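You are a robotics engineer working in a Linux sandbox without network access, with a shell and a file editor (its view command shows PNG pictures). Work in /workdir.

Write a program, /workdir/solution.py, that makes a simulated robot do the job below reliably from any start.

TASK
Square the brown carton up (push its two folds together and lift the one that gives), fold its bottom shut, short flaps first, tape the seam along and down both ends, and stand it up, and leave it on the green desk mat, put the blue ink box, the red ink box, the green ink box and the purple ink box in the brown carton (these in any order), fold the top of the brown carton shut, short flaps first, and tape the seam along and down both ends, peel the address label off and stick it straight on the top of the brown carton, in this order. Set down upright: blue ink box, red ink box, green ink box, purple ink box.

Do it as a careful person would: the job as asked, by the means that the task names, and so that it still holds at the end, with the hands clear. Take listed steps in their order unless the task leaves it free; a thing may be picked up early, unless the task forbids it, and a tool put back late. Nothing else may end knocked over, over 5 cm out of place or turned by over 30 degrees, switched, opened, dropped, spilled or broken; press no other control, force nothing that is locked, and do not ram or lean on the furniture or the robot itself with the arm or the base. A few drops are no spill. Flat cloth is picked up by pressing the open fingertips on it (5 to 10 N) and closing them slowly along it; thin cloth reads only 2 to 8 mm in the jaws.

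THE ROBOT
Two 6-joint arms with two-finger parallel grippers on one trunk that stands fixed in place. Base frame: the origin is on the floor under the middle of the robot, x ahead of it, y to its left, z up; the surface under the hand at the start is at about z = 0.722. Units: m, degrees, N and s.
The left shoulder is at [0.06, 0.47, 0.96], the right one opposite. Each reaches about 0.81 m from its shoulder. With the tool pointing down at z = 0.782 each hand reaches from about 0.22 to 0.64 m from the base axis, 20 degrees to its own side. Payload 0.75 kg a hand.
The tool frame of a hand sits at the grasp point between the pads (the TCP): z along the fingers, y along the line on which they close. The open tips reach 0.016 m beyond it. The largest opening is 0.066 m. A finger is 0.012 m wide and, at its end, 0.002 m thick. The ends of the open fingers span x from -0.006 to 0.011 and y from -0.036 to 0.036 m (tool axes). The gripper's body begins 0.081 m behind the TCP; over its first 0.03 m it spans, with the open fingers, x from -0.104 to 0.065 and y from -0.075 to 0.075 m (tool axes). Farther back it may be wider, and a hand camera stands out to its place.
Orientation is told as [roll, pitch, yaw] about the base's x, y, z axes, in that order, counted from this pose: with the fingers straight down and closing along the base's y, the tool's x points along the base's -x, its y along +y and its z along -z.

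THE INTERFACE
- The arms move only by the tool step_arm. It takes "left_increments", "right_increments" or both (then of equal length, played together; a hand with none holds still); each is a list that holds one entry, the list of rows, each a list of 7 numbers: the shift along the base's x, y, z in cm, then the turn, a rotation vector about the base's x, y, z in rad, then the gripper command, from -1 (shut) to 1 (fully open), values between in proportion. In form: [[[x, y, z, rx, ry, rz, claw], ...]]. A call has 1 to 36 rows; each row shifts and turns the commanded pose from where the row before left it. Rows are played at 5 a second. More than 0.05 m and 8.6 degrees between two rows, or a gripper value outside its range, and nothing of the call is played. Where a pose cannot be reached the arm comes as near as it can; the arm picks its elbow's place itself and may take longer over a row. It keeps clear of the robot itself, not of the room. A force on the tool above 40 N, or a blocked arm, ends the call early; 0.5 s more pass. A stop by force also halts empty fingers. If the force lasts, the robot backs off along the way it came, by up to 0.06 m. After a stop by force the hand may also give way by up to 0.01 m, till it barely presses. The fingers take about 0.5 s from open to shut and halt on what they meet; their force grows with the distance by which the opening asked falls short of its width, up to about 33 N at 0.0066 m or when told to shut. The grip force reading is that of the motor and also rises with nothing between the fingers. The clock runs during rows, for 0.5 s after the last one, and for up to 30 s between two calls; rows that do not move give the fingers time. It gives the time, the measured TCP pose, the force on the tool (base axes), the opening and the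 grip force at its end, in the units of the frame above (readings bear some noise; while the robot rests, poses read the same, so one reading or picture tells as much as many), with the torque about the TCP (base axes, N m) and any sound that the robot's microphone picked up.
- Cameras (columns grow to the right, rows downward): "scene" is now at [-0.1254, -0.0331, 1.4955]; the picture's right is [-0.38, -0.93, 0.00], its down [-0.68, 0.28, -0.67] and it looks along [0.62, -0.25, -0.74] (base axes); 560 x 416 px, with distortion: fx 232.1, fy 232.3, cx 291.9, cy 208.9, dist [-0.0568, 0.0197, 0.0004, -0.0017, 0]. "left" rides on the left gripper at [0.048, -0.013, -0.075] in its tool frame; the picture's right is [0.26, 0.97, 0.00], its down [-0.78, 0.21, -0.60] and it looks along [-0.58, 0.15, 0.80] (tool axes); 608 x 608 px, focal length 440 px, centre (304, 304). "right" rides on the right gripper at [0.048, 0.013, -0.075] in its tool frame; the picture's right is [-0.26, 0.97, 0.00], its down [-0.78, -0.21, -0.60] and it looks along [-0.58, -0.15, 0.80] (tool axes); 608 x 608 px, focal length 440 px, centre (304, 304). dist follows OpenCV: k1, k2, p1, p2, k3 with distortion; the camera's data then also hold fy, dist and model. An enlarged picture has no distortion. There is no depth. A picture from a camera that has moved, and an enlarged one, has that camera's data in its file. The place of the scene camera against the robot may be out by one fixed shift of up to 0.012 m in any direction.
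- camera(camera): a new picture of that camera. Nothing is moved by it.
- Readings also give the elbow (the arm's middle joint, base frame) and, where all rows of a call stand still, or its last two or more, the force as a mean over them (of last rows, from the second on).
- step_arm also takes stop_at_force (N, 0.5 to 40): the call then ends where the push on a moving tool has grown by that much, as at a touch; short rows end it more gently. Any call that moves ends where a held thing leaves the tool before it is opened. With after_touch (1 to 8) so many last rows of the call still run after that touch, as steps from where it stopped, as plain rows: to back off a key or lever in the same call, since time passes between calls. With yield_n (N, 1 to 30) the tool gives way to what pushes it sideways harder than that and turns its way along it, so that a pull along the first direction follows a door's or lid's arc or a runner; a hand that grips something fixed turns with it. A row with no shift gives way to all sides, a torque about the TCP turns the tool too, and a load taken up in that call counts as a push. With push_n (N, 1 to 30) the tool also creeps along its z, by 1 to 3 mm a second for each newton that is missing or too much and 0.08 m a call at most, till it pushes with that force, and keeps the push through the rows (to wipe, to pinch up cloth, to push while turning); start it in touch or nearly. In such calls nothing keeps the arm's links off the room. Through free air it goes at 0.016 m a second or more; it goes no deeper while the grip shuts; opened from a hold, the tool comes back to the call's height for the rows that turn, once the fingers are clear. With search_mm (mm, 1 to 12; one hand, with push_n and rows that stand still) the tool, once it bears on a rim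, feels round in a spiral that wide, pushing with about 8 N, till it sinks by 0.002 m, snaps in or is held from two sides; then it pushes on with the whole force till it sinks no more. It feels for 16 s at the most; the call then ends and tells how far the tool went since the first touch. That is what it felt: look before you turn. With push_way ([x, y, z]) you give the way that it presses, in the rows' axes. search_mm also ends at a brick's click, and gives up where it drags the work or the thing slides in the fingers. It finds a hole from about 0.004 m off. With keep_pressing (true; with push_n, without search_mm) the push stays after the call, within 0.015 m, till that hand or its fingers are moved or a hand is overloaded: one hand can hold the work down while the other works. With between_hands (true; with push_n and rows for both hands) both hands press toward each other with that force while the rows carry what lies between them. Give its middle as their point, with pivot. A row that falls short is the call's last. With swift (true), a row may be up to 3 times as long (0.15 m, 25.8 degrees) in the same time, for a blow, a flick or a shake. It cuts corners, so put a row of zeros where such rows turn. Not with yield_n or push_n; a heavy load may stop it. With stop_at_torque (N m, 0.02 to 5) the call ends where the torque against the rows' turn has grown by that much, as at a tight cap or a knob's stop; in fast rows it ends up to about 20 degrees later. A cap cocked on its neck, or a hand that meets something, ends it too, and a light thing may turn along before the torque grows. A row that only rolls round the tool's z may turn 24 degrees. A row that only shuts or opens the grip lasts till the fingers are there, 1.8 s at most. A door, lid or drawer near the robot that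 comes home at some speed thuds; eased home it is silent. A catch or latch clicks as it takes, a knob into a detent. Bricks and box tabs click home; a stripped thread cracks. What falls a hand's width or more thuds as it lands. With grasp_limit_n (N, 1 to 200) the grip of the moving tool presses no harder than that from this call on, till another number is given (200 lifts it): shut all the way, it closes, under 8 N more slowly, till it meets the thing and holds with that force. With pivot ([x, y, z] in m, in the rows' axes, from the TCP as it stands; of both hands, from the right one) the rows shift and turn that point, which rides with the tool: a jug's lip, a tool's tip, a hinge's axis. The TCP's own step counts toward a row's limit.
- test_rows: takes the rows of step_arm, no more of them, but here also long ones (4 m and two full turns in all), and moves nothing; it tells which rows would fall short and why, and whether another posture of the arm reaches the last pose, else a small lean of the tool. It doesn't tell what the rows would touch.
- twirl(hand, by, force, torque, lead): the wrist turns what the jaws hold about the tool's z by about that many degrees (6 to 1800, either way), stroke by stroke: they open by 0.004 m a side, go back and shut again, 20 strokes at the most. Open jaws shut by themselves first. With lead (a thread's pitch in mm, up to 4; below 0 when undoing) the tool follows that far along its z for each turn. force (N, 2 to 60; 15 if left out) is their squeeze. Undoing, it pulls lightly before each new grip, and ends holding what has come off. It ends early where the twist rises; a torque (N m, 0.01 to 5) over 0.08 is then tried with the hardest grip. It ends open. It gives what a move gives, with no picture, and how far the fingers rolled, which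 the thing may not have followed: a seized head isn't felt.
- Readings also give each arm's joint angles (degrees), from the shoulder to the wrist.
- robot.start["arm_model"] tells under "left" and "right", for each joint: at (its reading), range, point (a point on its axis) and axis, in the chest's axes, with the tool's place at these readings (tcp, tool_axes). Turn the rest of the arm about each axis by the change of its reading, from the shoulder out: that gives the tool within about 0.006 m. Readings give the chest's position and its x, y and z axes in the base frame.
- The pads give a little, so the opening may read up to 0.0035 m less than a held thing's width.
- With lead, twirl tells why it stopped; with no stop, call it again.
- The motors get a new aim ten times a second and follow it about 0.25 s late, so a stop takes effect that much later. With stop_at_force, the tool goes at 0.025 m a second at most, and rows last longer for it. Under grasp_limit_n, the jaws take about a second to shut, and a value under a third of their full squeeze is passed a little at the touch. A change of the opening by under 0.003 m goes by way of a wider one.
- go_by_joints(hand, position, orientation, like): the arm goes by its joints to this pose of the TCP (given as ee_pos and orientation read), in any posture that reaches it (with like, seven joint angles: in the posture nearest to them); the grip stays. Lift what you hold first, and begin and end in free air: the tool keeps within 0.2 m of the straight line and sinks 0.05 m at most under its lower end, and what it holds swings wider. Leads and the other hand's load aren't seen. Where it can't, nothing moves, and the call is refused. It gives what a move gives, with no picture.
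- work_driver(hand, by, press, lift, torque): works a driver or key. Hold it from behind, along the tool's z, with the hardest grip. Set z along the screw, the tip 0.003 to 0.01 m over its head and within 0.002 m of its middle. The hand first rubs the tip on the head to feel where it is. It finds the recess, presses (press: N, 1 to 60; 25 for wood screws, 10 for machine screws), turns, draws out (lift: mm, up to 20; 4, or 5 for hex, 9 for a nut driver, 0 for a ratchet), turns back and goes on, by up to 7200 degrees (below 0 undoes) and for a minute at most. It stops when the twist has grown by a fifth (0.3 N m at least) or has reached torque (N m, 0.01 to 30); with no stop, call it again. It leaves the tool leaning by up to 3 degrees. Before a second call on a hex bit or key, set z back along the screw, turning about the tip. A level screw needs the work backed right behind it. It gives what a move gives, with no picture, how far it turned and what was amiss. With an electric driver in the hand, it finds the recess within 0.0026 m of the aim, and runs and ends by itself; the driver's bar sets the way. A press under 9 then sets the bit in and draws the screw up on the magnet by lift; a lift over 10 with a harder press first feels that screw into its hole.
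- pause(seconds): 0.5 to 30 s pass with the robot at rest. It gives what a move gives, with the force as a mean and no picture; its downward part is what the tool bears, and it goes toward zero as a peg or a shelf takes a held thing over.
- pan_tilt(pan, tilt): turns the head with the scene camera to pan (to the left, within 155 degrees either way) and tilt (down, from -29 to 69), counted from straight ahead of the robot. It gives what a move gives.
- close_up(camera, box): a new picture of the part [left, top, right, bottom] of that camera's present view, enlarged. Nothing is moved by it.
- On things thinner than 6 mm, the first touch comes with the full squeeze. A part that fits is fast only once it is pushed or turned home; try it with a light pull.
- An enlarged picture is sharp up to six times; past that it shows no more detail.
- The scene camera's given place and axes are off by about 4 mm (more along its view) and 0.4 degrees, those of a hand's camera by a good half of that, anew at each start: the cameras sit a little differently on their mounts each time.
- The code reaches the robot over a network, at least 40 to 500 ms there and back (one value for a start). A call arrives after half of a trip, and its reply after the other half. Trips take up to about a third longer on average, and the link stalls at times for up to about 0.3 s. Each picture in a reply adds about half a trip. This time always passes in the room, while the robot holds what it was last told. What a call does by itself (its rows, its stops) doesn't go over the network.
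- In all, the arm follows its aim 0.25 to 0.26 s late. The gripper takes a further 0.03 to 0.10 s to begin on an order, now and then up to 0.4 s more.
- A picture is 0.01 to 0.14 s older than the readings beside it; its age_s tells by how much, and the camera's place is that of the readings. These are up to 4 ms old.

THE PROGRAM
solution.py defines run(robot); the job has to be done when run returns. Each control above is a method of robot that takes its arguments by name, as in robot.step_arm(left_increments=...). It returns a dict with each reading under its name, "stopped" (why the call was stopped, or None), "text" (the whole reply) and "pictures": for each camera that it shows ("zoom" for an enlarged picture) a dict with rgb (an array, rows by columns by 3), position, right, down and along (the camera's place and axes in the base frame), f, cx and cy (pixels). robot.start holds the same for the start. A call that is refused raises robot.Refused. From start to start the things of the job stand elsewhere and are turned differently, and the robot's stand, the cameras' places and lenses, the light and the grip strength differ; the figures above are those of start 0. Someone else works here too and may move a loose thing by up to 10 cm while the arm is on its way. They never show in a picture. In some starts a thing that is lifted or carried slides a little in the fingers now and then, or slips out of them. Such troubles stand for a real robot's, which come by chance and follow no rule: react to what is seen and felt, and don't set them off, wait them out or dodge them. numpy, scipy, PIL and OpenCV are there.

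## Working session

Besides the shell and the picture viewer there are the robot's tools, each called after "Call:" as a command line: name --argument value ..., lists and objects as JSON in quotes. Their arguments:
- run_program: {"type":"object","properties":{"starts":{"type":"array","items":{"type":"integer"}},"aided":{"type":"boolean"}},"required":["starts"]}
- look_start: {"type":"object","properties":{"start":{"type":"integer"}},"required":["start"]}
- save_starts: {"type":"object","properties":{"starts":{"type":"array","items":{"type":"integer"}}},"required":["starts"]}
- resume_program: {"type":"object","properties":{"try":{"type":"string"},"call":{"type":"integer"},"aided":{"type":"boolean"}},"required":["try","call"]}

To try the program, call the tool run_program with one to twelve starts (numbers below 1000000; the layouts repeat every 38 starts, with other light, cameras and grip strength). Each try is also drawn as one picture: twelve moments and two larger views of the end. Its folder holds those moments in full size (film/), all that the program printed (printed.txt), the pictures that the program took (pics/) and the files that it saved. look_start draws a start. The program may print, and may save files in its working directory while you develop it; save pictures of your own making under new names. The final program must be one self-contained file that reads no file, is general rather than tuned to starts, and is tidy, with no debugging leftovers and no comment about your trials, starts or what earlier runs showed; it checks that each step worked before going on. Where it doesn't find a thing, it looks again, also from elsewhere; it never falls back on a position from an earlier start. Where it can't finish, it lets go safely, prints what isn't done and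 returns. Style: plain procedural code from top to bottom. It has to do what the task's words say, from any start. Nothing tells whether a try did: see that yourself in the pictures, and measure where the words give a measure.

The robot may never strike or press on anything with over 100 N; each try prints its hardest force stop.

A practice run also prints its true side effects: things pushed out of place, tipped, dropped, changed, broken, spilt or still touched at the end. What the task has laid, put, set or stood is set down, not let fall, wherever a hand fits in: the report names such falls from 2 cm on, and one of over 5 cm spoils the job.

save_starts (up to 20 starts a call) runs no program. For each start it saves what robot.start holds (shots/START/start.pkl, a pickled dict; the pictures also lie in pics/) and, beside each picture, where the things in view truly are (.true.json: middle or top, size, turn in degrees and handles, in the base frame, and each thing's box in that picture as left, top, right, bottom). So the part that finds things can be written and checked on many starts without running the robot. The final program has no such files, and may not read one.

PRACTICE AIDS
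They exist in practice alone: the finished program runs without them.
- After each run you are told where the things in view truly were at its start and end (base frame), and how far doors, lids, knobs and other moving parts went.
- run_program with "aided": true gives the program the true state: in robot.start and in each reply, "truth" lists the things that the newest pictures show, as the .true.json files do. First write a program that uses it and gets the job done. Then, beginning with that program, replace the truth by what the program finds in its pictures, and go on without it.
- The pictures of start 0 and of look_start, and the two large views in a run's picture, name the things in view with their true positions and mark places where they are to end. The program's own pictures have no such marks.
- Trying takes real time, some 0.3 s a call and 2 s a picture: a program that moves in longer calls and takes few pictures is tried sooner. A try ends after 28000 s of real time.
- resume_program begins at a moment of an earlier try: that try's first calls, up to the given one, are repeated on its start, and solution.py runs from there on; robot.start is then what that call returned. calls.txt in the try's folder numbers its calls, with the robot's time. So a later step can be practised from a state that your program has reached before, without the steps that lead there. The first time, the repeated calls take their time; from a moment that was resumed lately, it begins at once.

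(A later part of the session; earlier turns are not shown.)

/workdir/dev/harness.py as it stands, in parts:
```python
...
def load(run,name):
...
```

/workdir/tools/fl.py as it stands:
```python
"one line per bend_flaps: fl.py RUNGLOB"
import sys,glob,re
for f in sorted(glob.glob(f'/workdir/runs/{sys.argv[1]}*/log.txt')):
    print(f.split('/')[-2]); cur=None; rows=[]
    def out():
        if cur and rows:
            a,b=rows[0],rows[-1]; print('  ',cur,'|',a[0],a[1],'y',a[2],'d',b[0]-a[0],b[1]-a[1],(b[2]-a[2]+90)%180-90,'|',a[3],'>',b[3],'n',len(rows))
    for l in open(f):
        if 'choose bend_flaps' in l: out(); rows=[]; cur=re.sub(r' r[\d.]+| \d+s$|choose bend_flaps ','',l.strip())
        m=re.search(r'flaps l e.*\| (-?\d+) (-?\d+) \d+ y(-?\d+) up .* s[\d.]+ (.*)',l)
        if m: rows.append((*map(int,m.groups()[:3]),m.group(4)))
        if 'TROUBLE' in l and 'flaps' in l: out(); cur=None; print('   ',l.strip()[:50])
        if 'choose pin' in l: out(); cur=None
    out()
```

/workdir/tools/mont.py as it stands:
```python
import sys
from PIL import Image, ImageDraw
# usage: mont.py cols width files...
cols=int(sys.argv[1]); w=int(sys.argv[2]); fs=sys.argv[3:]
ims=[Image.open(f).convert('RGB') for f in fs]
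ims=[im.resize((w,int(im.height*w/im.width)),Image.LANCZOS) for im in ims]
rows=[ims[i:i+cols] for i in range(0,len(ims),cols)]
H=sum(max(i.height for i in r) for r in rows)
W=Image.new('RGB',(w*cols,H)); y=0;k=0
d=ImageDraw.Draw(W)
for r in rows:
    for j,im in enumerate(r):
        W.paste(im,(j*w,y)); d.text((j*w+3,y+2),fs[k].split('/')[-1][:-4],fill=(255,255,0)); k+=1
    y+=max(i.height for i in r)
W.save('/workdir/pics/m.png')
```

```bash
cd /workdir && ls runs | grep 071; cat tools/lg.sh; awk '/mark square/{p=1} p' runs/071_start97*/log.txt | cut -c1-170 | head -70
```

```text
071_start105
071_start63
071_start79
071_start81
071_start84
071_start87
071_start88
071_start94
071_start95
071_start97
#!/bin/bash
# lg.sh run_start [from-mark] [width]
f=$(ls -d /workdir/runs/$1* | tail -1)/log.txt
if [ -n "$2" ]; then sed -n "/== mark $2/,\$p" $f; else cat $f; fi | cut -c1-${3:-170}
== mark square call 217 t 417.7
222 carton 386 -208 -85 no truth q 97 1 0 x1
223 red tape gun 478 -554 749 
224 blue ink box 266 134 751 err 1 0 0 y0 tilt0
225 red ink box 283 69 751 err 1 0 0 y0 tilt0
226 green ink box 324 134 751 err 1 -1 0 y-1 tilt0
227 purple ink box 382 134 751 err 1 -1 0 y0 tilt0
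227 choose carry l(63,0,0.012) r1.00 r(56,-10,0.012) r1.00 1s
234 carton 386 -208 -84 err 3 -3 0 y-0.1 t0 skew 89/87 flaps 0 0 0 0 / 0 - 1 - (0 - 0 0) q 97 2 1 x1
258 carton 342 -163 -62 no truth q 92 6 6 x12
== mark up call 259 t 521.1
259 choose bend_flaps l(35,0,1) r0.41 r(50,0,1) r0.41 1s
262 carton 344 -162 -62 err 0 -46 6 y-1.0 t64 skew 112/72 flaps 0 0 0 0 / 0 2 0 0 (- - - -1) q 85 5 5 x2
267 flaps l e 2 2 0 F -3 9 -1 | r e 1 0 -2 F 9 2 -2 | 344 -117 842 y-61 up 0 -64 -26 s72.1 
268 flaps l e 1 2 0 F -4 9 -2 | r e 0 0 -1 F 10 3 -1 | 344 -117 842 y-61 up 0 -64 -26 s72.1 
269 flaps l e 2 3 -1 F -3 9 -1 | r e 0 -1 -2 F 10 3 -2 | 344 -117 842 y-61 up 0 -64 -26 s72.1 
270 flaps l e 2 3 -2 F -3 9 -2 | r e 0 0 -1 F 10 3 -1 | 344 -118 842 y-61 up -1 -64 -26 s73.4 
271 flaps l e 1 2 -1 F -4 10 0 | r e 0 0 -1 F 9 2 -2 | 344 -121 842 y-62 up -3 -66 -24 s75.1 
272 flaps l e -1 0 0 F -4 10 0 | r e 2 -2 0 F 10 2 -1 | 344 -123 842 y-63 up -4 -66 -23 s75.4 
273 flaps l e -4 -1 1 F -1 3 3 | r e 3 -4 0 F 9 1 0 | 343 -123 840 y-64 up -4 -67 -22 s73.2 
274 flaps l e 1 2 -2 F -2 7 0 | r e 0 0 0 F 6 2 0 | 335 -137 795 y-57 up 0 -90 0 s73.9 
275 flaps l e -1 1 -2 F -2 6 1 | r e 1 -1 0 F 6 3 0 | 335 -137 795 y-57 up 0 -90 0 s73.9 
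276 flaps l e -2 0 1 F -2 4 2 | r e 1 -2 1 F 4 2 2 | 335 -137 795 y-57 up 0 -90 0 s73.9 
277 flaps l e -1 1 -1 F 0 -2 3 | r e 1 -2 -3 F 8 3 -3 | 335 -137 795 y-57 up 0 -90 0 s73.9 
278 flaps l e -2 3 -1 F -4 9 0 | r e 1 0 0 F 9 4 -1 | 335 -137 795 y-57 up 0 -90 0 s73.9 
279 flaps l e -2 3 -1 F -4 10 0 | r e 0 1 0 F 8 4 -2 | 335 -137 795 y-57 up 0 -90 0 s73.9 
280 flaps l e 0 2 0 F -4 11 -1 | r e 2 1 0 F 9 4 -1 | 335 -137 795 y-57 up 0 -90 0 s73.9 
281 flaps l e -1 1 1 F -5 10 -1 | r e 1 0 0 F 8 5 -3 | 335 -137 795 y-57 up 0 -90 0 s73.9 
282 flaps l e -2 1 0 F -5 11 -1 | r e 0 -1 0 F 9 5 -2 | 335 -137 795 y-57 up 0 -90 0 s73.9 
283 flaps l e -2 1 0 F -3 9 0 | r e 1 -1 1 F 7 5 -2 | 335 -137 795 y-57 up 0 -90 0 s73.9 
284 flaps l e -3 1 0 F -5 12 0 | r e 1 -2 1 F 6 2 0 | 335 -136 796 y-57 up 0 -90 0 s71.1 
286 flaps l e -3 1 0 F -5 11 -1 | r e 2 -2 1 F 6 3 -1 | 336 -136 796 y-57 up 0 -90 0 s71.0 
TROUBLE 308 Stuck('the carton is not to be found') ['shut_bottom:8', 'fold_flaps:101', 'see_flaps:90', 'see_carton:65', 'search:29']
332 carton 357 -167 -58 err 22 -32 0 y-1.4 t179 skew 92/71 flaps 0 6 0 0 / 0 - -1 -1 (- - - 0) q 42 1 2 x49
333 red tape gun 478 -554 749 
334 blue ink box 266 134 751 err 1 0 0 y0 tilt0
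335 red ink box 284 69 751 err 1 0 0 y-0 tilt0
336 green ink box 323 134 751 err 1 -1 0 y-1 tilt0
337 purple ink box 383 134 751 err 1 -1 0 y1 tilt0
337 choose carry l(56,20,0.012) r1.00 r(56,0,0.012) r1.00 0s
363 carton 359 -170 -58 err 24 -34 0 y-1.0 t179 skew 92/71 flaps 0 6 0 0 / 0 - -1 -1 (0 - - 0) q 91 3 7 x14
TROUBLE 404 Stuck('the carton is not to be found') ['shut_bottom:5', 'stand_carton:204', 'carry:195', 'see_carton:65', 'search:29']
426 carton 328 -169 -72 no truth q 94 4 6 x40
427 red tape gun 478 -554 749 
428 blue ink box 266 134 751 err 1 0 0 y0 tilt0
429 red ink box 284 70 751 err 1 0 0 y0 tilt0
430 green ink box 323 134 751 err 1 -1 0 y1 tilt0
431 purple ink box 383 134 751 err 1 -1 0 y0 tilt0
431 choose bend_flaps l(50,0,-1) r0.28 r(50,0,1) r0.34 1s
   why l (50,0,1)(1, 3)0.1 (50,0,-1)wrist0.3 (50,20,1)(1, 3)-1.0 (50,20,-1)(1, 3)-1.3 (50,-20,1)(1, 3)-1.2 (50,-20,-1)(1, 3)-1.6 (50,35,1)(1, 3)-2.2 (50,35,-1)(1, 3)-2.2 
   why r (50,0,1)(1, 3)0.3 (50,0,-1)(1, 3)0.0 (50,20,1)(1, 3)-1.6 (50,20,-1)(1, 3)-1.3 (50,-20,1)(1, 3)-1.3 (50,-20,-1)(1, 3)-1.0 (50,35,1)(1, 3)-2.4 (50,35,-1)(1, 3)-2.7
436 carton 328 -169 -74 err -60 -23 52 y1.7 t90 skew 92/72 flaps 94 -4 4 -12 / 0 - 0 0 (0 - - -1) q 94 4 5 x2
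443 flaps l e 2 1 6 F -4 8 0 | r e -1 -1 0 F 2 0 4 | 387 -146 796 y-76 up 0 -90 0 s71.6 
444 flaps l e -2 -1 3 F -4 7 0 | r e -2 -2 -2 F 1 0 3 | 387 -146 796 y-76 up 0 -90 0 s71.6 
445 flaps l e -2 0 3 F -4 7 0 | r e -2 -2 -2 F 1 1 2 | 387 -146 796 y-76 up 0 -90 0 s71.6 
446 flaps l e -1 0 1 F -4 8 0 | r e -2 -1 -2 F -2 -1 1 | 387 -146 796 y-76 up 0 -90 0 s71.6 
447 flaps l e -2 1 0 F -4 8 0 | r e -2 -2 -2 F -3 -1 -1 | 387 -146 796 y-76 up 0 -90 0 s71.6 
448 flaps l e -3 1 -4 F -5 8 -1 | r e -2 -2 -2 F -3 -1 0 | 387 -146 796 y-76 up 0 -90 0 s71.6 
449 flaps l e -1 0 -2 F -3 9 -1 | r e -2 -2 -2 F -4 -2 0 | 387 -146 796 y-76 up 0 -90 0 s71.6 
450 flaps l e -1 1 -1 F -4 10 0 | r e -2 -2 -2 F -3 0 0 | 387 -146 796 y-76 up 0 -90 0 s71.6 
451 flaps l e 0 1 -1 F -4 9 0 | r e -3 -2 -2 F -4 0 1 | 387 -146 796 y-76 up 0 -90 0 s71.6 
452 flaps l e 1 1 0 F -5 9 -1 | r e -3 -2 -2 F -3 0 1 | 387 -146 796 y-76 up 0 -90 0 s71.6 
453 flaps l e 1 2 -1 F -4 9 1 | r e -3 -1 -3 F 0 0 -2 | 387 -146 796 y-76 up 0 -90 0 s71.6 
454 flaps l e 0 2 0 F -4 11 -1 | r e -2 1 -1 F 1 -1 -4 | 387 -146 796 y-76 up 0 -90 0 s71.6 
455 flaps l e 1 2 0 F -5 11 -1 | r e -2 0 0 F 0 0 -4 | 387 -146 796 y-76 up 0 -90 0 s71.6 
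456 flaps l e 0 2 2 F -5 11 -1 | r e -2 0 0 F -1 -1 -4 | 387 -146 796 y-76 up 0 -90 0 s71.6 
457 flaps l e 0 3 1 F -6 12 0 | r e -2 0 1 F -4 -3 -1 | 387 -146 796 y-76 up 0 -90 0 s71.6 
458 flaps l e 1 2 3 F -5 13 -1 | r e -1 -2 1 F -5 -3 1 | 387 -146 796 y-76 up 0 -90 0 s71.6 
459 flaps l e 1 2 3 F -6 14 -1 | r e -1 -1 1 F -5 -4 2 | 387 -146 796 y-76 up 0 -90 0 s71.6 
460 flaps l e 1 2 4 F -6 13 -1 | r e -1 -1 2 F -6 -4 2 | 387 -146 796 y-76 up 0 -90 0 s71.3 
```

```bash
cd /workdir && ls runs/071_start97/ | grep png | awk -F_ '$2>=217 && $2<=266' ; sed -n '234,262p' runs/071_start97/calls.txt | cut -c1-150; python3 tools/mont.py 4 400 $(ls runs/071_start97/s*.png | awk -F_ '$3>=222 && $3<=266')
```

```text
s37_222_.png
s38_223_.png
s39_224_.png
s40_225_.png
s41_226_.png
s42_227_.png
s43_234_.png
s44_251_.png
s45_258_.png
s46_262_.png
234 457.4 s close_up
235 459.9 s step_arm
236 461.0 s step_arm
237 462.1 s step_arm
238 463.2 s step_arm
239 464.3 s step_arm
240 465.6 s step_arm
241 467.1 s step_arm
242 470.0 s step_arm
243 471.3 s step_arm
244 472.6 s step_arm
245 473.9 s step_arm
246 475.2 s step_arm
247 476.6 s step_arm
248 477.9 s step_arm
249 479.6 s step_arm
250 481.3 s step_arm
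251 481.5 s close_up
252 494.8 s step_arm
253 496.2 s go_by_joints
254 500.1 s step_arm
255 506.6 s step_arm
256 508.0 s go_by_joints
257 511.7 s step_arm
258 511.9 s close_up
259 521.1 s pause
260 528.4 s step_arm
261 533.4 s step_arm
262 533.5 s close_up
```

View /workdir/pics/m.png

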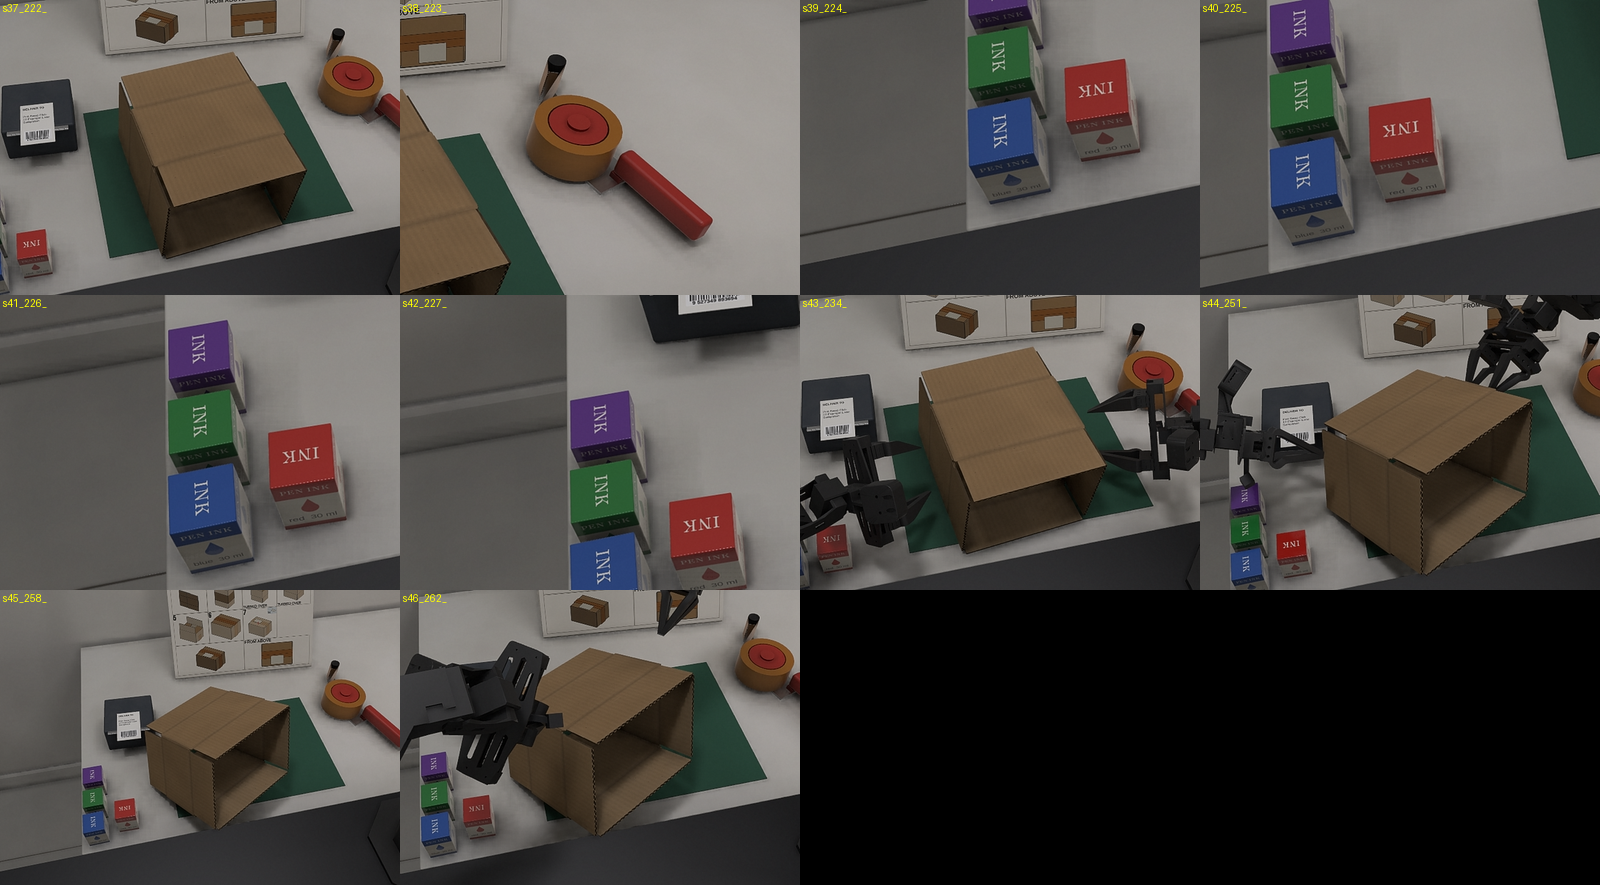

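```bash
cd /workdir && ls runs/071_start97/ runs/071_start97/film | grep -v '^s[0-9]' | tr '\n' ' '; python3 tools/mont.py 2 800 runs/071_start97/s44_251_.png runs/071_start97/s45_258_.png; python3 - <<'E'
import pickle,sys
exec(open('/workdir/dev/harness.py').read())
for f in ('s44_251_','s45_258_','s46_262_'):
    v,T,s,now=pickle.load(open(f'/workdir/runs/071_start97/{f}.pkl','rb'))
    print(f)
    for k,t in now.items():
        if 'carton' in k: print('  ',k,{a:b for a,b in t.items() if a in('centre','pivot','now','tilt','yaw')})
print(s['spot'],s['mat'],s['desk_front'])
E
```

```text
runs/071_start97/: calls.txt film film.png log.txt mark_cal.pkl mark_square.pkl mark_survey.pkl mark_up.pkl pics printed.txt solution.py  runs/071_start97/film: 00_0s.png 01_47s.png 02_104s.png 03_173s.png 04_274s.png 05_427s.png 06_606s.png 07_795s.png 08_1004s.png 09_1243s.png 10_1534s.png 11_1864s.png s44_251_
   brown carton {'centre': [0.317, -0.135, 0.777], 'yaw': -61.0, 'tilt': 25}
   brown carton inside {'yaw': -61.0}
   brown carton right wall {'centre': [0.402, -0.231, 0.836], 'pivot': [0.366, -0.223, 0.777], 'now': 72.0}
   brown carton left top flap {'centre': [0.374, -0.013, 0.805], 'pivot': [0.346, -0.029, 0.82], 'now': -1.4}
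   brown carton left wall {'centre': [0.305, -0.052, 0.842], 'pivot': [0.342, -0.06, 0.901], 'now': 72.0}
   brown carton right bottom flap {'centre': [0.333, -0.27, 0.873], 'pivot': [0.361, -0.254, 0.858], 'now': 0.0}
   brown carton back wall {'centre': [0.391, -0.148, 0.9], 'pivot': [0.438, -0.236, 0.896], 'now': 108.0}
   brown carton back top flap {'centre': [0.463, -0.107, 0.861], 'pivot': [0.435, -0.123, 0.876], 'now': -0.9}
   brown carton front top flap {'centre': [0.39, -0.095, 0.74], 'pivot': [0.361, -0.111, 0.754], 'now': 2.4}
   brown carton back bottom flap {'centre': [0.319, -0.188, 0.939], 'pivot': [0.347, -0.172, 0.924], 'now': 0.1}
s45_258_
   brown carton {'centre': [0.317, -0.135, 0.777], 'yaw': -61.0, 'tilt': 27}
   brown carton inside {'yaw': -61.0}
   brown carton right bottom flap {'centre': [0.336, -0.266, 0.877], 'pivot': [0.364, -0.251, 0.861], 'now': 0.0}
s46_262_
   brown carton {'centre': [0.318, -0.135, 0.777], 'yaw': -61.0, 'tilt': 26}
   brown carton inside {'yaw': -61.0}
   brown carton back bottom flap {'centre': [0.321, -0.183, 0.941], 'pivot': [0.348, -0.167, 0.925], 'now': 0.1}
   brown carton left bottom flap {'centre': [0.237, -0.089, 0.878], 'pivot': [0.265, -0.073, 0.862], 'now': 0.0}
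   brown carton right bottom flap {'centre': [0.336, -0.266, 0.877], 'pivot': [0.364, -0.251, 0.861], 'now': 0.0}
   brown carton back wall {'centre': [0.392, -0.143, 0.9], 'pivot': [0.44, -0.231, 0.898], 'now': 108.0}
   brown carton right wall {'centre': [0.404, -0.228, 0.838], 'pivot': [0.367, -0.222, 0.779], 'now': 72.0}
   brown carton left wall {'centre': [0.305, -0.05, 0.839], 'pivot': [0.342, -0.056, 0.898], 'now': 72.0}
   brown carton back top flap {'centre': [0.463, -0.103, 0.86], 'pivot': [0.435, -0.119, 0.875], 'now': -0.9}
   brown carton front bottom flap {'centre': [0.247, -0.175, 0.819], 'pivot': [0.274, -0.16, 0.802], 'now': 1.8}
[ 0.404 -0.164  0.722] [ 0.418 -0.237  0.722] 0.23232816486558544
```

View /workdir/pics/m.png

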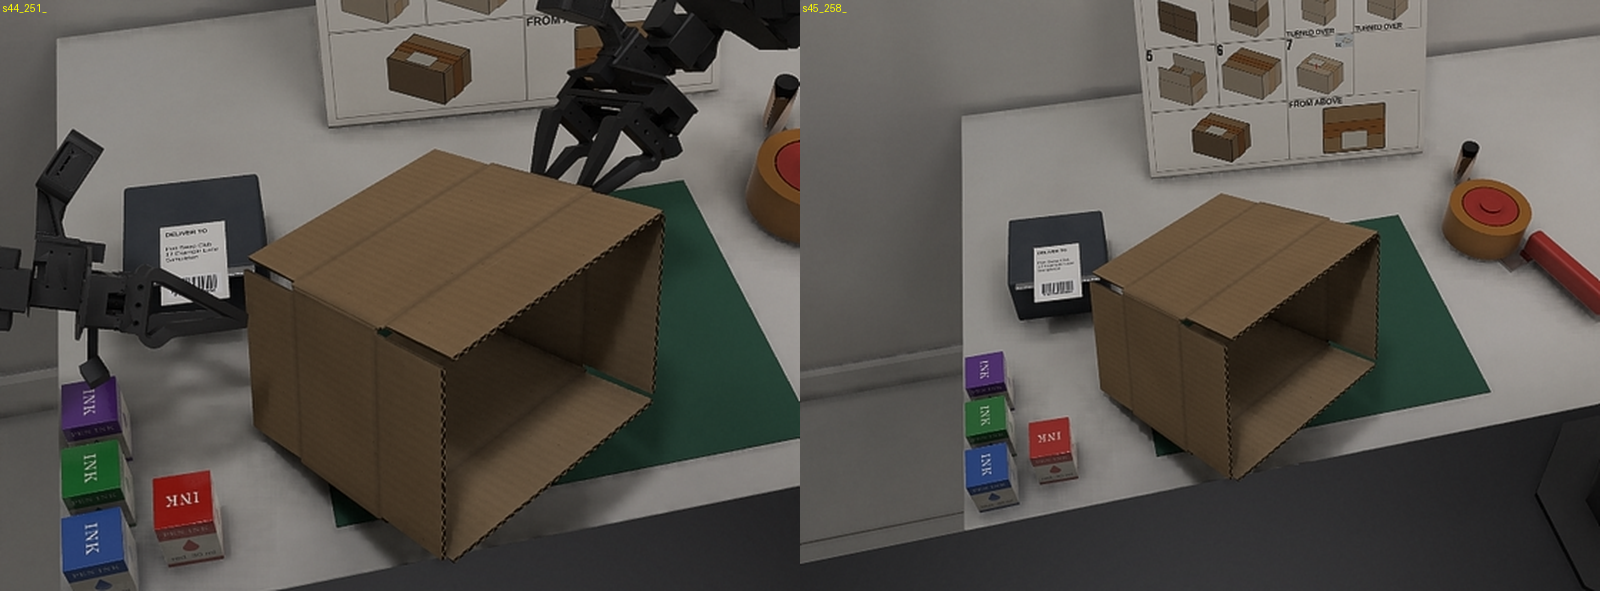

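```bash
cd /workdir && awk '/mark pack/{p=1} p' runs/071_start105/log.txt | grep -v ' flaps [lr]' | cut -c1-420 | head -32; echo; awk '/mark label/{p=1} p' runs/071_start84/log.txt | cut -c1-320 | head -7; python3 - <<'E'
import pickle
exec(open('/workdir/dev/harness.py').read())
for s in (105,84,87,63,94,95):
    st_=pickle.load(open(f'/workdir/runs/071_start{s}/mark_survey.pkl','rb'))[1]; print(s,st_['spot'],st_['mat'],st_['label'].p,st_['desk_front'],st_['desk_left'])
E
```

```text
== mark pack call 748 t 1596.9
750 carton 413 -156 -30 no truth q 85 3 1 x1
751 red tape gun 525 -574 749 
751 choose bend_flaps l(22,-20,-1) r1.00 r(50,-35,-1) r1.00 1s
754 carton 412 -155 -30 err 2 1 2 y-0.2 t0 skew 88/88 flaps -31 -69 -55 -70 / -31 -70 -58 -68 (90 - 90 -) q 71 2 2 x1
785 carton 401 -149 -30 err 1 1 2 y-0.3 t0 skew 88/88 flaps 1 -69 35 -70 / -3 -70 70 -68 (90 - - 90) q 96 2 2 x1
785 choose bend_flaps l(50,0,-1) r1.00 r(50,-20,-1) r1.00 0s
788 carton 401 -149 -30 err 1 1 2 y-0.0 t0 skew 88/88 flaps 1 -69 35 -70 / -3 -70 70 -68 (90 - - -) q 66 1 1 x1
814 carton 394 -144 -30 err 1 1 2 y-0.6 t0 skew 88/88 flaps 0 -69 71 -70 / -3 -70 70 -68 (90 90 - 90) q 96 2 1 x1
== mark short2 call 815 t 1738.7
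815 choose pin_short_flap l(20,62,0) r1.00 0s
820 carton 393 -143 -30 err 0 2 2 y-0.3 t0 skew 88/88 flaps 0 -69 71 -70 / -3 -70 70 -68 (- 90 90 90) q 77 1 1 x1
824 choose bend_flaps r(50,-20,-1) r1.00 0s
855 choose bend_flaps r(50,20,1) r1.00 0s
884 choose bend_flaps l(50,20,1) r1.00 0s
914 carton 393 -144 -27 err -3 -1 2 y1.2 t0 skew 88/88 flaps 93 58 71 45 / 88 42 88 44 (- 90 - -) q 88 3 1 x1
== mark long2 call 915 t 1902.3
920 carton 393 -144 -27 no truth q 88 3 1 x1
921 red tape gun 525 -574 749 
921 choose carry None 1s
   why l (56,0,0.012)deck-2.5 (56,0,0.024)deck-2.1 (49,0,0.012)deck-1.9 (49,0,0.024)deck-1.9 (63,0,0.012)deck-3.1 (63,0,0.024)deck-2.6 (70,0,0.012)deck-3.9 (70,0,0.024)deck-2.9 (56,-20,0.012)deck-3.9 (56,-20,0.024)deck-2.9 (49,-20,0.012)deck-2.7 (49,-20,0.024)deck-2.8 (63,-20,0.012)deck-4.9 (63,-20,0.024)deck-4.0
   why r (56,0,0.012)reach (56,0,0.024)reach (49,0,0.012)reach (49,0,0.024)reach (63,0,0.012)reach (63,0,0.024)reach (70,0,0.012)reach (70,0,0.024)reach (56,-20,0.012)reach (56,-20,0.024)reach (49,-20,0.012)J20.1 (49,-20,0.024)J20.4 (63,-20,0.012)reach (63,-20,0.024)reach
TROUBLE 921 Stuck('there is no room to turn the carton') ['tape_top:41', 'shut_top:28', 'keep_at_spot:36', 'carry:182', 'get_ready:84']
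923 carton 393 -144 -27 no truth q 88 3 1 x1
924 red tape gun 525 -574 749 
924 choose carry None 1s
   why l (56,0,0.012)deck-2.6 (56,0,0.024)deck-2.1 (49,0,0.012)deck-1.9 (49,0,0.024)deck-1.9 (63,0,0.012)deck-3.1 (63,0,0.024)deck-2.6 (70,0,0.012)deck-3.9 (70,0,0.024)deck-3.0 (56,-20,0.012)deck-3.9 (56,-20,0.024)deck-2.9 (49,-20,0.012)deck-2.7 (49,-20,0.024)deck-2.8 (63,-20,0.012)deck-4.9 (63,-20,0.024)deck-4.0
   why r (56,0,0.012)reach (56,0,0.024)reach (49,0,0.012)reach (49,0,0.024)reach (63,0,0.012)reach (63,0,0.024)reach (70,0,0.012)reach (70,0,0.024)reach (56,-20,0.012)reach (56,-20,0.024)reach (49,-20,0.012)J20.1 (49,-20,0.024)J20.4 (63,-20,0.012)reach (63,-20,0.024)reach
TROUBLE 924 Stuck('there is no room to turn the carton') ['tape_top:41', 'shut_top:28', 'keep_at_spot:36', 'carry:182', 'get_ready:84']
926 carton 393 -144 -27 no truth q 88 3 1 x1
927 red tape gun 525 -574 749 
927 choose carry None 1s

== mark label call 1172 t 2345.5
1173 carton 366 -103 -30 no truth q 62 4 3 x2
1174 red tape gun 450 -506 749 
1174 choose slide_onto_mat None 0s
   why l (49,0)deck-2.8 (56,0)deck-4.5 (42,0)deck-1.2 (35,0)deck-0.1 (49,180)deck-5.6 (56,180)deck-8.0 (42,180)deck-3.2 (35,180)deck-0.8
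TROUBLE 1174 Stuck('there is no room to slide the carton') ['slide_onto_mat:92', 'get_ready:84']
1176 carton 365 -103 -30 no truth q 62 5 3 x2
105 [ 0.426 -0.15   0.722] [ 0.471 -0.241  0.722] [0.614 0.061 0.795] 0.2811680751276508 0.16544168245275317
84 [ 0.386 -0.119  0.722] [ 0.374 -0.187  0.722] [0.471 0.122 0.795] 0.23574888268477984 0.22335393616440055
87 [ 0.451 -0.135  0.722] [ 0.517 -0.244  0.722] [0.61  0.058 0.795] 0.32686558548472944 0.16625473709943198
63 [ 0.46  -0.121  0.722] [ 0.526 -0.089  0.722] [0.638 0.205 0.795] 0.3357325014058493 0.32074178451785507
94 [ 0.459 -0.122  0.722] [ 0.471 -0.09   0.722] [0.629 0.225 0.795] 0.28050584062133166 0.3202581766725541
95 [ 0.427 -0.15   0.722] [ 0.472 -0.244  0.722] [0.549 0.062 0.795] 0.2824551443277897 0.16169321574223902
```

```bash
cd /workdir && cat src/70_tape.py; python3 tools/fl.py 071_start87; python3 tools/fl.py 071_start94;  python3 tools/fl.py 071_start84
```

```text
# ---------------------------------------------------------------- taping

# The fingertips' place and the tool's axes in the gun's axes: the lifted gun swings until its handle rests on the hand.
GUN_GRIP, GUN_HOLD = np.array([-0.046, -0.018, -0.02]), leaning(0, 48.5, 180)
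ROLLER_RADIUS = 0.012


def path_to_gun(hand, lean, swing):
    R, p = W.gun.R @ leaning(swing, lean, 180), W.gun.p + W.gun.R @ (GUN_GRIP + 0.001 * Z)
    return [pose(p + 0.085 * Z, R, 0.055), pose(p + 0.045 * Z, R), pose(p)]


def holds_gun():
    return 0.015 < jaw_gap("right") < 0.032


def seat_gun():
    """Lift the gun in a light grip, so that it swings until its handle rests on the hand; then grip it hard."""
    shift("right", 0.17 * Z, speed=0.05)
    set_jaws("right", 0.0, grasp_limit_n=200)
    debug("gun")


def take_gun():
    choices = [(lean, swing) for swing in (0, 5, -5, 10, -10) for lean in (22, 12, 32, 0)]
    for _ in range(3):
        above, near, down = get_ready("take the tape gun", path_to_gun, {"right": choices},
                                      lambda: see_gun(W.gun.p), ["desk"], ["gun"], False)["right"]
        move("right", near)
        settle("right")
        if move("right", down, speed=0.05, rest=1):
            set_jaws("right", 0.0, rest=5, grasp_limit_n=14)
            if holds_gun():
                balls = np.array([(*(ROLL + 0.027 * heading(yaw)), 0.033) for yaw in range(0, 360, 60)]
                                 + [(0.115, -0.033, 0, 0.036), (-0.09, -0.017, 0, 0.02), (-0.14, -0.017, 0, 0.02)])
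                balls[:, :3] = (balls[:, :3] - GUN_GRIP) @ GUN_HOLD
                W.arm["right"].load = Record(name="gun", mass=0.4, centre=(0.03 * X - GUN_GRIP) @ GUN_HOLD, balls=balls,
                                             contact=(ROLLER + 0.008 * Z - GUN_GRIP) @ GUN_HOLD)
                del W.blocks["gun"]
                if W.gun_left and dist(W.gun.p, W.gun_left.p) > 0.02:  # Someone has given it another place.
                    W.gun_home = W.gun
                W.gun_left = None
                return seat_gun()
            set_jaws("right", above.gap)
        move("right", above)
    raise Stuck("the tape gun cannot be gripped")


def put_gun_back():
    """Stand the gun on its nose and lower the handle, which turns in the fingers."""
    def path_of(hand, lean, swing):
        down = path_to_gun(hand, lean, swing)
        ahead, slopes = W.gun.R @ heading(swing), np.linspace(48 - lean, 3, 6)
        arc = [down[2].p + 0.19 * ((1 - cos(slope)) * ahead + sin(slope) * Z) for slope in slopes]
        return [pose(p, down[0].R, 0.0) for p in (arc[0] + 0.06 * Z, *arc, down[2].p + 0.002 * Z)]

    W.gun = W.gun_home
    choices = [(lean, swing) for swing in (0, 7, -7, 14, -14) for lean in (32, 22, 12, 0)]
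    ways = choose(path_of, {"right": choices}, ["desk"], move_inks=False)
    if not ways:
        raise Stuck("the tape gun cannot be put back")
    go_to_start(ways)
    move("right", *path_of("right", *ways["right"].choice), speed=0.04, rest=1)
    debug("gun")
    W.arm["right"].load = None
    move("right", pose(gap=0.022), pose(gap=0.03), pose(gap=0.055), rest=2)
    shift("right", 0.085 * Z)
    know_gun(W.gun)
    see_gun(W.gun.p)
    W.gun_left = W.gun


def on_seam(along, height):
    """The place that far along the seam from the carton's right end, and that high over its shut flaps."""
    return middle_of(W.carton) + (OUTSIDE[0] / 2 - along) * seam_of(W.carton) + (OUTSIDE[2] / 2 + height) * Z


def roller_at(along, height, tilt):
    """The hand's pose with the middle of the gun's roller there, and the handle tilted forward."""
    forward = -seam_of(W.carton)
    gun = turn(np.cross(Z, forward), tilt) @ np.column_stack([-Z, -forward, np.cross(Z, forward)])
    creep = (0.003 if along < 0.01 else -0.0035) * gun[:, 2]  # Pressed down, the gun turns a little in the fingers.
    return pose(on_seam(along, height) + creep - gun @ GUN_HOLD @ W.arm["right"].load.contact, gun @ GUN_HOLD, 0.0)


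def sight_roller():
    """The gun sits a little differently in each grip: see from its roll of tape how far to the side the roller is."""
    p, R = where("right")
    hub, axle = p + R @ GUN_HOLD.T @ (ROLL - GUN_GRIP), R @ GUN_HOLD[2]
    view = look(hub, 0.12)
    up, asides = unit(np.cross(axle, view.p - hub)), np.arange(-60, 61) / 1000
    front = np.array([hub + 0.054 * turn(axle, angle) @ np.cross(up, axle) for angle in range(-16, 17)])
    tape = sample((view.kind == TAPE).astype(np.float32), project(view, front[:, None] + asides[:, None] * axle))
    score = np.correlate(tape.mean(0), np.repeat([-3, 1, -3], [8, 49, 8]) / 49, "same")
    aside = 1.55 * np.average(asides, weights=np.maximum(score - score.max() + 0.1, 0))
    debug("orange", f"aside {1000 * aside:.0f} q {score.max():.2f}")
    if score.max() < 0.3 or abs(aside) > 0.035:
        raise Stuck("the tape gun sits askew in the hand")
    W.arm["right"].load.contact = (ROLLER + (aside + 0.008) * Z - GUN_GRIP) @ GUN_HOLD


def feel_roller():
    """With the roller on the carton's top, note how far it stands out from the hand."""
    arm = W.arm["right"]
    arm.load.contact = arm.load.contact + (where("right")[0][2] - arm.p[2] - 0.002) * GUN_HOLD[0]


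def roll_tape(path, push):
    """Press the roller on and roll it along the path."""
    beyond = bear_on("right", path[0], push)
    debug("tape")
    went = len(path) == 1 or move("right", *(pose(aim.p + beyond, aim.R) for aim in path[1:]), speed=0.03, spin_speed=15, rest=1)
    if len(path) > 1: debug("tape")
    if not (went and holds_gun()):
        raise Stuck("the tape gun does not roll")


def hold_flaps_shut():
    """Press both long flaps flat with the left hand's open fingers, one on either side of the seam."""
    def path_of(hand, lean, roll):
        R = leaning(yaw_of(seam_of(W.carton)), lean, roll)
        return [pose(on_seam(0.1, height), R, OPEN) for height in (0.08, 0.055, 0.005)]

    choices = [(lean, roll) for roll in (0, 180) for lean in (50, 44, 57)]
    _, near, down = get_ready("hold the flaps", path_of, {"left": choices}, lambda: see_carton(LONG), ignore=CARTON)["left"]
    move("left", near)
    settle("left")
    bear_on("left", down, -32 * Z)
    W.carton.flaps[upper_end(W.carton)] = 90
    know_carton(W.carton)
    debug("tape")


def hold_carton_down():
    """Press on the middle of the carton's top from its far side with the left hand."""
    def path_of(hand, across, along, swing, lean):
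        R, p = leaning(yaw_of(seam_of(W.carton)) - swing, lean), on_seam(along, 0.005)
        p = p + across * np.cross(Z, seam_of(W.carton))
        return [pose(p + 0.04 * Z - 0.1 * R[:, 2], R, 0.0), pose(p + 0.02 * Z), pose(p)]

    choices = list(product((0.015, 0.045), (0.11, 0.09, 0.07), (70, 60, 80, 52, 44), (58, 52, 65)))
    _, near, down = get_ready("hold the carton", path_of, {"left": choices}, lambda: None, CARTON, move_inks=False)["left"]
    move("left", near)
    bear_on("left", down, -28 * Z)


def tape_strokes(first, last):
    """The gun's strokes, with these tilts at the two ends: each has its way through the air and its way on the card."""
    r, end = ROLLER_RADIUS, OUTSIDE[0] + ROLLER_RADIUS
    strokes = [([(-0.03, 0.02, first + 15), (-0.03, -0.062, first)], [(0.017 - r, -0.062, first), (0.017 - r, -0.006, first)]),
               ([(-0.018, -0.004, first), (-0.015, 0.027, first + 5), (0.018, 0.027, first + 5)], [(0.018, r, first + 5)]),
               ([(0.014, 0.028, first + 5), (0.034, 0.028, 0)], [(0.034, r, 0), (0.055, r, 0)]),
               ([], [(0.055, r, 0), (0.1, r, 5), (0.15, r, 20), (0.201, r, last)]),
               ([(end + 0.008, 0.022, last), (end + 0.008, -0.013, last)], [(end - 0.01, -0.013, last), (end - 0.01, -0.05, last)])]
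    return [[[roller_at(*place) for place in part] for part in stroke] for stroke in strokes]


def lay_tape():
    """Roll the tape up the carton's right end, over the edge, along the seam and down the left end."""
    def path_of(hand, *tilts):
        return [aim for stroke in tape_strokes(*tilts) for part in stroke for aim in part]

    choices = [(first, last) for last in (55, 50, 62) for first in (-5, 1, 6)]
    ways = choose(path_of, {"right": choices}, CARTON, ["arm"], False)
    if not ways:
        raise Stuck("the tape gun does not reach the seam")
    go_to_start(ways)
    sight_roller()
    along = seam_of(W.carton)
    for number, push in enumerate([-7 * along, -11 * Z, -11 * Z, -11 * Z, 7 * along]):
        if number == 3:  # From here on the tape holds the flaps shut.
            feel_roller()
            ease_off("left")
            park("left")
        if number == 4:
            hold_carton_down()
        through_air, on_card = tape_strokes(*ways["right"].choice)[number]
        if through_air:
            relax("right")
            move("right", *through_air, speed=0.05)
        if number == 0:
            settle("right")
        roll_tape(on_card, push)


def shows_tape(view, places, margin):
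    """Whether there is tape, which is more orange than the card beside it, at all these places of the seam."""
    across = np.cross(Z, seam_of(W.carton))
    points = np.array([[on_seam(*place) + side * across for side in (-0.048, -0.008, 0.008, 0.048)] for place in places])
    orange = sample(cv2.blur(view.hue[..., 0] - view.hue[..., 1], (5, 5)), project(view, points))
    debug("orange", I(100 * (orange[:, 1:3].min(1) - orange[:, ::3].mean(1))))
    return (orange[:, 1:3].min(1) > orange[:, ::3].mean(1) + margin).all()


def is_taped():
    """Look at the seam and the left end from the head, and at the right end from the right hand."""
    def path_of(hand, swing, lean, roll):
        R = leaning(yaw_of(-seam_of(W.carton)) - swing, lean, roll)
        return [pose(looking_at(hand, on_seam(0, -0.02), R, 0.24) + 0.02 * Z, R, OPEN)]

    choices = [(swing, *stance) for swing in (25, 40, 55) for stance in ((10, 0), (0, 0), (70, 180), (60, 180))]
    get_ready("look at the tape", path_of, {"right": choices}, lambda: see_carton(LONG), move_inks=False)
    view, depths = look(W.carton.p, 0.18), (-0.012, -0.032)
    return (shows_tape(hand_look("right"), [(0, depth) for depth in depths], 0.035)
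            & shows_tape(view, [(along, 0) for along in np.linspace(0.013, 0.195, 14)], 0.15)
            & shows_tape(view, [(OUTSIDE[0], depth) for depth in depths], 0.045))


def tape_seam():
    hold_flaps_shut()
    take_gun()
    lay_tape()
    ease_off("right")
    ease_off("left")
    park("left")
    put_gun_back()
    if not is_taped():
        raise Stuck("the tape does not cover the whole seam")
071_start87
   255 l(50,0,1) r(50,0,1) | 443 -119 y -75 d -2 4 1 | 2 0 2 0 > 143 -2 143 -2 n 21
   311 l(50,20,1) r(50,20,1) | 441 -119 y -33 d 0 5 2 | 86 0 86 1 > 90 3 90 90 n 15
   342 r(50,0,1) | 441 -115 y -31 d 7 13 -1 | 90 1 90 90 > 92 81 91 90 n 12
    TROUBLE 571 Stuck('something has slipped out of th
   672 l(15,-35,-1) r(0,0,1) | 445 -129 y -33 d 1 0 0 | -5 0 -3 0 > -59 1 -97 0 n 11
   700 l(0,48,1) r(0,20,-1) | 452 -131 y -34 d -33 -63 0 | -34 -4 -58 -3 > -34 -63 - -23 n 16
    TROUBLE 730 Stuck('the carton has slid away') ['sp
071_start94
   207 l(50,0,-1) r(50,0,-1) | 440 -115 y -73 d -1 2 0 | 2 0 4 0 > 143 -2 142 -2 n 20
   272 l(50,20,1) r(50,20,1) | 440 -116 y -33 d 3 4 -1 | 87 0 86 0 > 90 2 90 90 n 15
   299 r(50,0,1) | 442 -113 y -33 d 7 10 0 | 91 1 91 90 > 97 83 96 91 n 12
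   485 l(15,-35,-1) r(0,-20,-1) | 454 -119 y -33 d 3 -3 1 | -4 0 -2 1 > -60 0 -93 1 n 12
   513 l(0,48,1) r(0,20,-1) | 454 -125 y -31 d -23 -36 0 | -34 -4 -57 -2 > -34 -26 - -23 n 16
    TROUBLE 544 Stuck('the carton has slid away') ['sp
   565 l(0,48,1) r(0,0,-1) | 454 -121 y -35 d 0 0 0 | -34 -33 -56 -27 > -34 -110 - -105 n 12
   799 l(50,0,-1) r(50,-35,-1) | 459 -122 y -35 d -10 6 -1 | -24 - -42 -63 > 3 -67 111 - n 21
   846 r(35,-20,-1) | 448 -115 y -36 d 1 1 1 | -1 -67 112 -63 > 141 - 112 - n 21
   876 r(50,20,1) | 449 -114 y -35 d 1 1 0 | 85 -67 112 -55 > 90 -67 112 88 n 19
   905 l(50,35,1) | 450 -113 y -35 d 0 0 0 | 90 -59 90 90 > 90 88 90 90 n 19
071_start84
   166 l(50,0,-1) r(50,0,-1) | 384 -107 y -70 d 1 1 -1 | 2 0 4 0 > 143 -1 143 -2 n 22
   232 l(50,20,1) r(50,20,1) | 387 -116 y -35 d 2 5 1 | 87 0 86 1 > 90 3 90 90 n 14
   259 r(50,20,1) | 389 -112 y -34 d 2 3 0 | 91 1 91 90 > 94 90 96 91 n 12
   546 l(15,-20,-1) r(0,-20,-1) | 388 -119 y -33 d 1 -1 0 | -4 0 -2 1 > -61 0 -92 1 n 12
   573 l(0,48,1) r(0,20,-1) | 390 -117 y -34 d -1 0 -1 | -35 -4 -56 -4 > - -110 - -106 n 16
   696 l(35,0,-1) r(50,-35,-1) | 375 -108 y -35 d 1 0 0 | -70 -67 -33 -64 > -62 -67 110 -64 n 22
   733 l(50,0,-1) r(50,-35,-1) | 376 -108 y -35 d -12 9 1 | -20 -67 66 -64 > -16 -67 110 -64 n 18
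   766 l(50,0,-1) r(50,-20,-1) | 363 -99 y -34 d 0 0 0 | -63 -67 66 -64 > -56 -67 118 -64 n 17
   796 l(50,0,-1) r(50,-20,-1) | 363 -99 y -34 d -15 10 0 | -24 -67 70 -64 > -21 -67 109 -64 n 18
    TROUBLE 830 Stuck("the carton's flaps spring back"
   846 l(50,0,-1) r(50,-35,-1) | 377 -113 y -32 d -14 8 0 | -20 -66 70 -60 > -17 -66 110 -60 n 18
   876 l(50,0,-1) r(50,-20,-1) | 362 -104 y -32 d 0 0 0 | -63 -66 70 -60 > -56 -66 117 -60 n 18
   920 r(22,0,1) | 362 -104 y -32 d 0 0 0 | -22 -66 111 - > 143 - 111 - n 22
   953 r(50,20,1) | 362 -104 y -32 d 1 0 1 | 87 -66 111 -48 > 90 -66 111 90 n 18
   980 l(50,0,1) | 363 -104 y -31 d 0 0 0 | 93 -66 92 90 > 92 84 92 90 n 19
```

```bash
cd /workdir && grep -E '^(69[5-9]|7[01][0-9]) ' runs/071_start87/log.txt | cut -c1-150; grep -E '^(50[8-9]|51[0-9]|52[0-4]) ' runs/071_start94/log.txt | cut -c1-150;  grep -E '^(56[8-9]|57[0-9]|58[0-3]) ' runs/071_start84/log.txt | cut -c1-150
```

```text
695 flaps l e -2 2 -5 F 2 -2 7 | r e -1 3 -4 F -16 -6 1 | 446 -129 779 y-33 up 0 0 90 s87.7 -59 1 -97 0
700 carton 454 -132 -32 err 2 0 2 y0.9 t0 skew 90/88 flaps -39 4 -53 -3 / -34 1 -58 0 (90 - - 90) q 94 2 2 x1
700 choose bend_flaps l(0,48,1) r1.00 r(0,20,-1) r1.00 0s
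703 carton 451 -131 -32 err -2 1 2 y1.2 t0 skew 89/88 flaps -39 4 -53 -3 / -34 1 -58 0 (- 90 - -) q 81 1 1 x1
710 flaps l e -4 -6 3 F 6 -14 -2 | r e -1 3 1 F 9 7 -2 | 452 -131 779 y-34 up 0 0 90 s87.7 -34 -4 -58 -3
711 flaps l e -6 -11 3 F 6 -15 -2 | r e -2 4 2 F 8 8 -2 | 452 -132 779 y-35 up 0 0 90 s87.7 -34 -9 -58 -10
712 flaps l e -4 -8 4 F 2 -11 -1 | r e -2 4 2 F 9 9 -1 | 452 -132 779 y-35 up 0 0 90 s87.7 -34 -12 -58 -11
713 flaps l e 0 -4 3 F 5 -16 -2 | r e -2 3 2 F 10 9 2 | 452 -132 779 y-35 up 0 0 90 s87.7 -34 -24 -58 -19
714 flaps l e -1 -5 3 F 2 -14 -1 | r e -3 3 3 F 8 10 3 | 452 -132 779 y-35 up 0 0 90 s87.7 -34 -29 -58 -27
715 flaps l e -1 -5 4 F 3 -14 1 | r e -3 2 1 F 8 10 3 | 452 -132 779 y-35 up 0 0 90 s87.7 -34 -35 -58 -38
716 flaps l e -3 -7 6 F 3 -14 2 | r e 0 -2 0 F 9 8 2 | 453 -132 779 y-35 up 0 0 90 s87.7 -34 -40 -58 -48
717 flaps l e 0 -2 2 F 2 -12 2 | r e 0 -2 0 F 10 8 1 | 453 -132 779 y-35 up 0 0 90 s87.7 -34 -48 -58 -48
718 flaps l e 11 9 4 F 1 -6 4 | r e 0 -1 1 F 8 6 3 | 453 -132 779 y-34 up 0 0 90 s87.7 -34 -65 -58 -55
719 flaps l e 20 23 -13 F 0 0 3 | r e 0 -6 -1 F 5 4 1 | 430 -167 779 y-39 up 0 0 90 s87.7 -34 -31 -58 -25
508 flaps l e -2 -2 -4 F 2 -2 5 | r e 2 0 -2 F 3 2 4 | 457 -122 779 y-32 up 0 0 90 s89.1 -60 0 -93 1
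513 carton 459 -125 -29 err 4 0 2 y1.2 t0 skew 91/89 flaps -31 4 -55 -1 / -34 0 -57 1 (90 - - 90) q 93 2 3 x1
513 choose bend_flaps l(0,48,1) r1.00 r(0,20,-1) r1.00 0s
517 carton 459 -126 -28 err 3 -1 2 y1.9 t0 skew 90/89 flaps -31 4 -55 -1 / -34 0 -57 1 (- 90 - -) q 79 1 3 x1
524 flaps l e -5 -6 3 F 6 -15 -2 | r e 0 1 2 F 11 7 1 | 454 -125 779 y-31 up 0 0 90 s89.1 -34 -4 -57 -2
568 flaps l e -2 3 -5 F 2 -1 5 | r e -1 0 -2 F -6 -2 3 | 389 -120 779 y-33 up 0 0 90 s90.3 -61 0 -92 1
573 carton 391 -118 -31 err 1 3 2 y1.1 t0 skew 92/90 flaps -31 4 -51 0 / -35 0 -56 1 (90 - - 90) q 92 2 2 x1
573 choose bend_flaps l(0,48,1) r1.00 r(0,20,-1) r1.00 0s
576 carton 391 -118 -31 err 1 3 2 y1.6 t0 skew 90/90 flaps -31 4 -51 0 / -35 0 -56 1 (- 90 - -) q 74 1 3 x1
583 flaps l e -6 -4 -1 F 5 -12 -2 | r e -2 1 1 F 8 7 0 | 390 -117 779 y-34 up 0 0 90 s90.3 -35 -4 -56 -4
```

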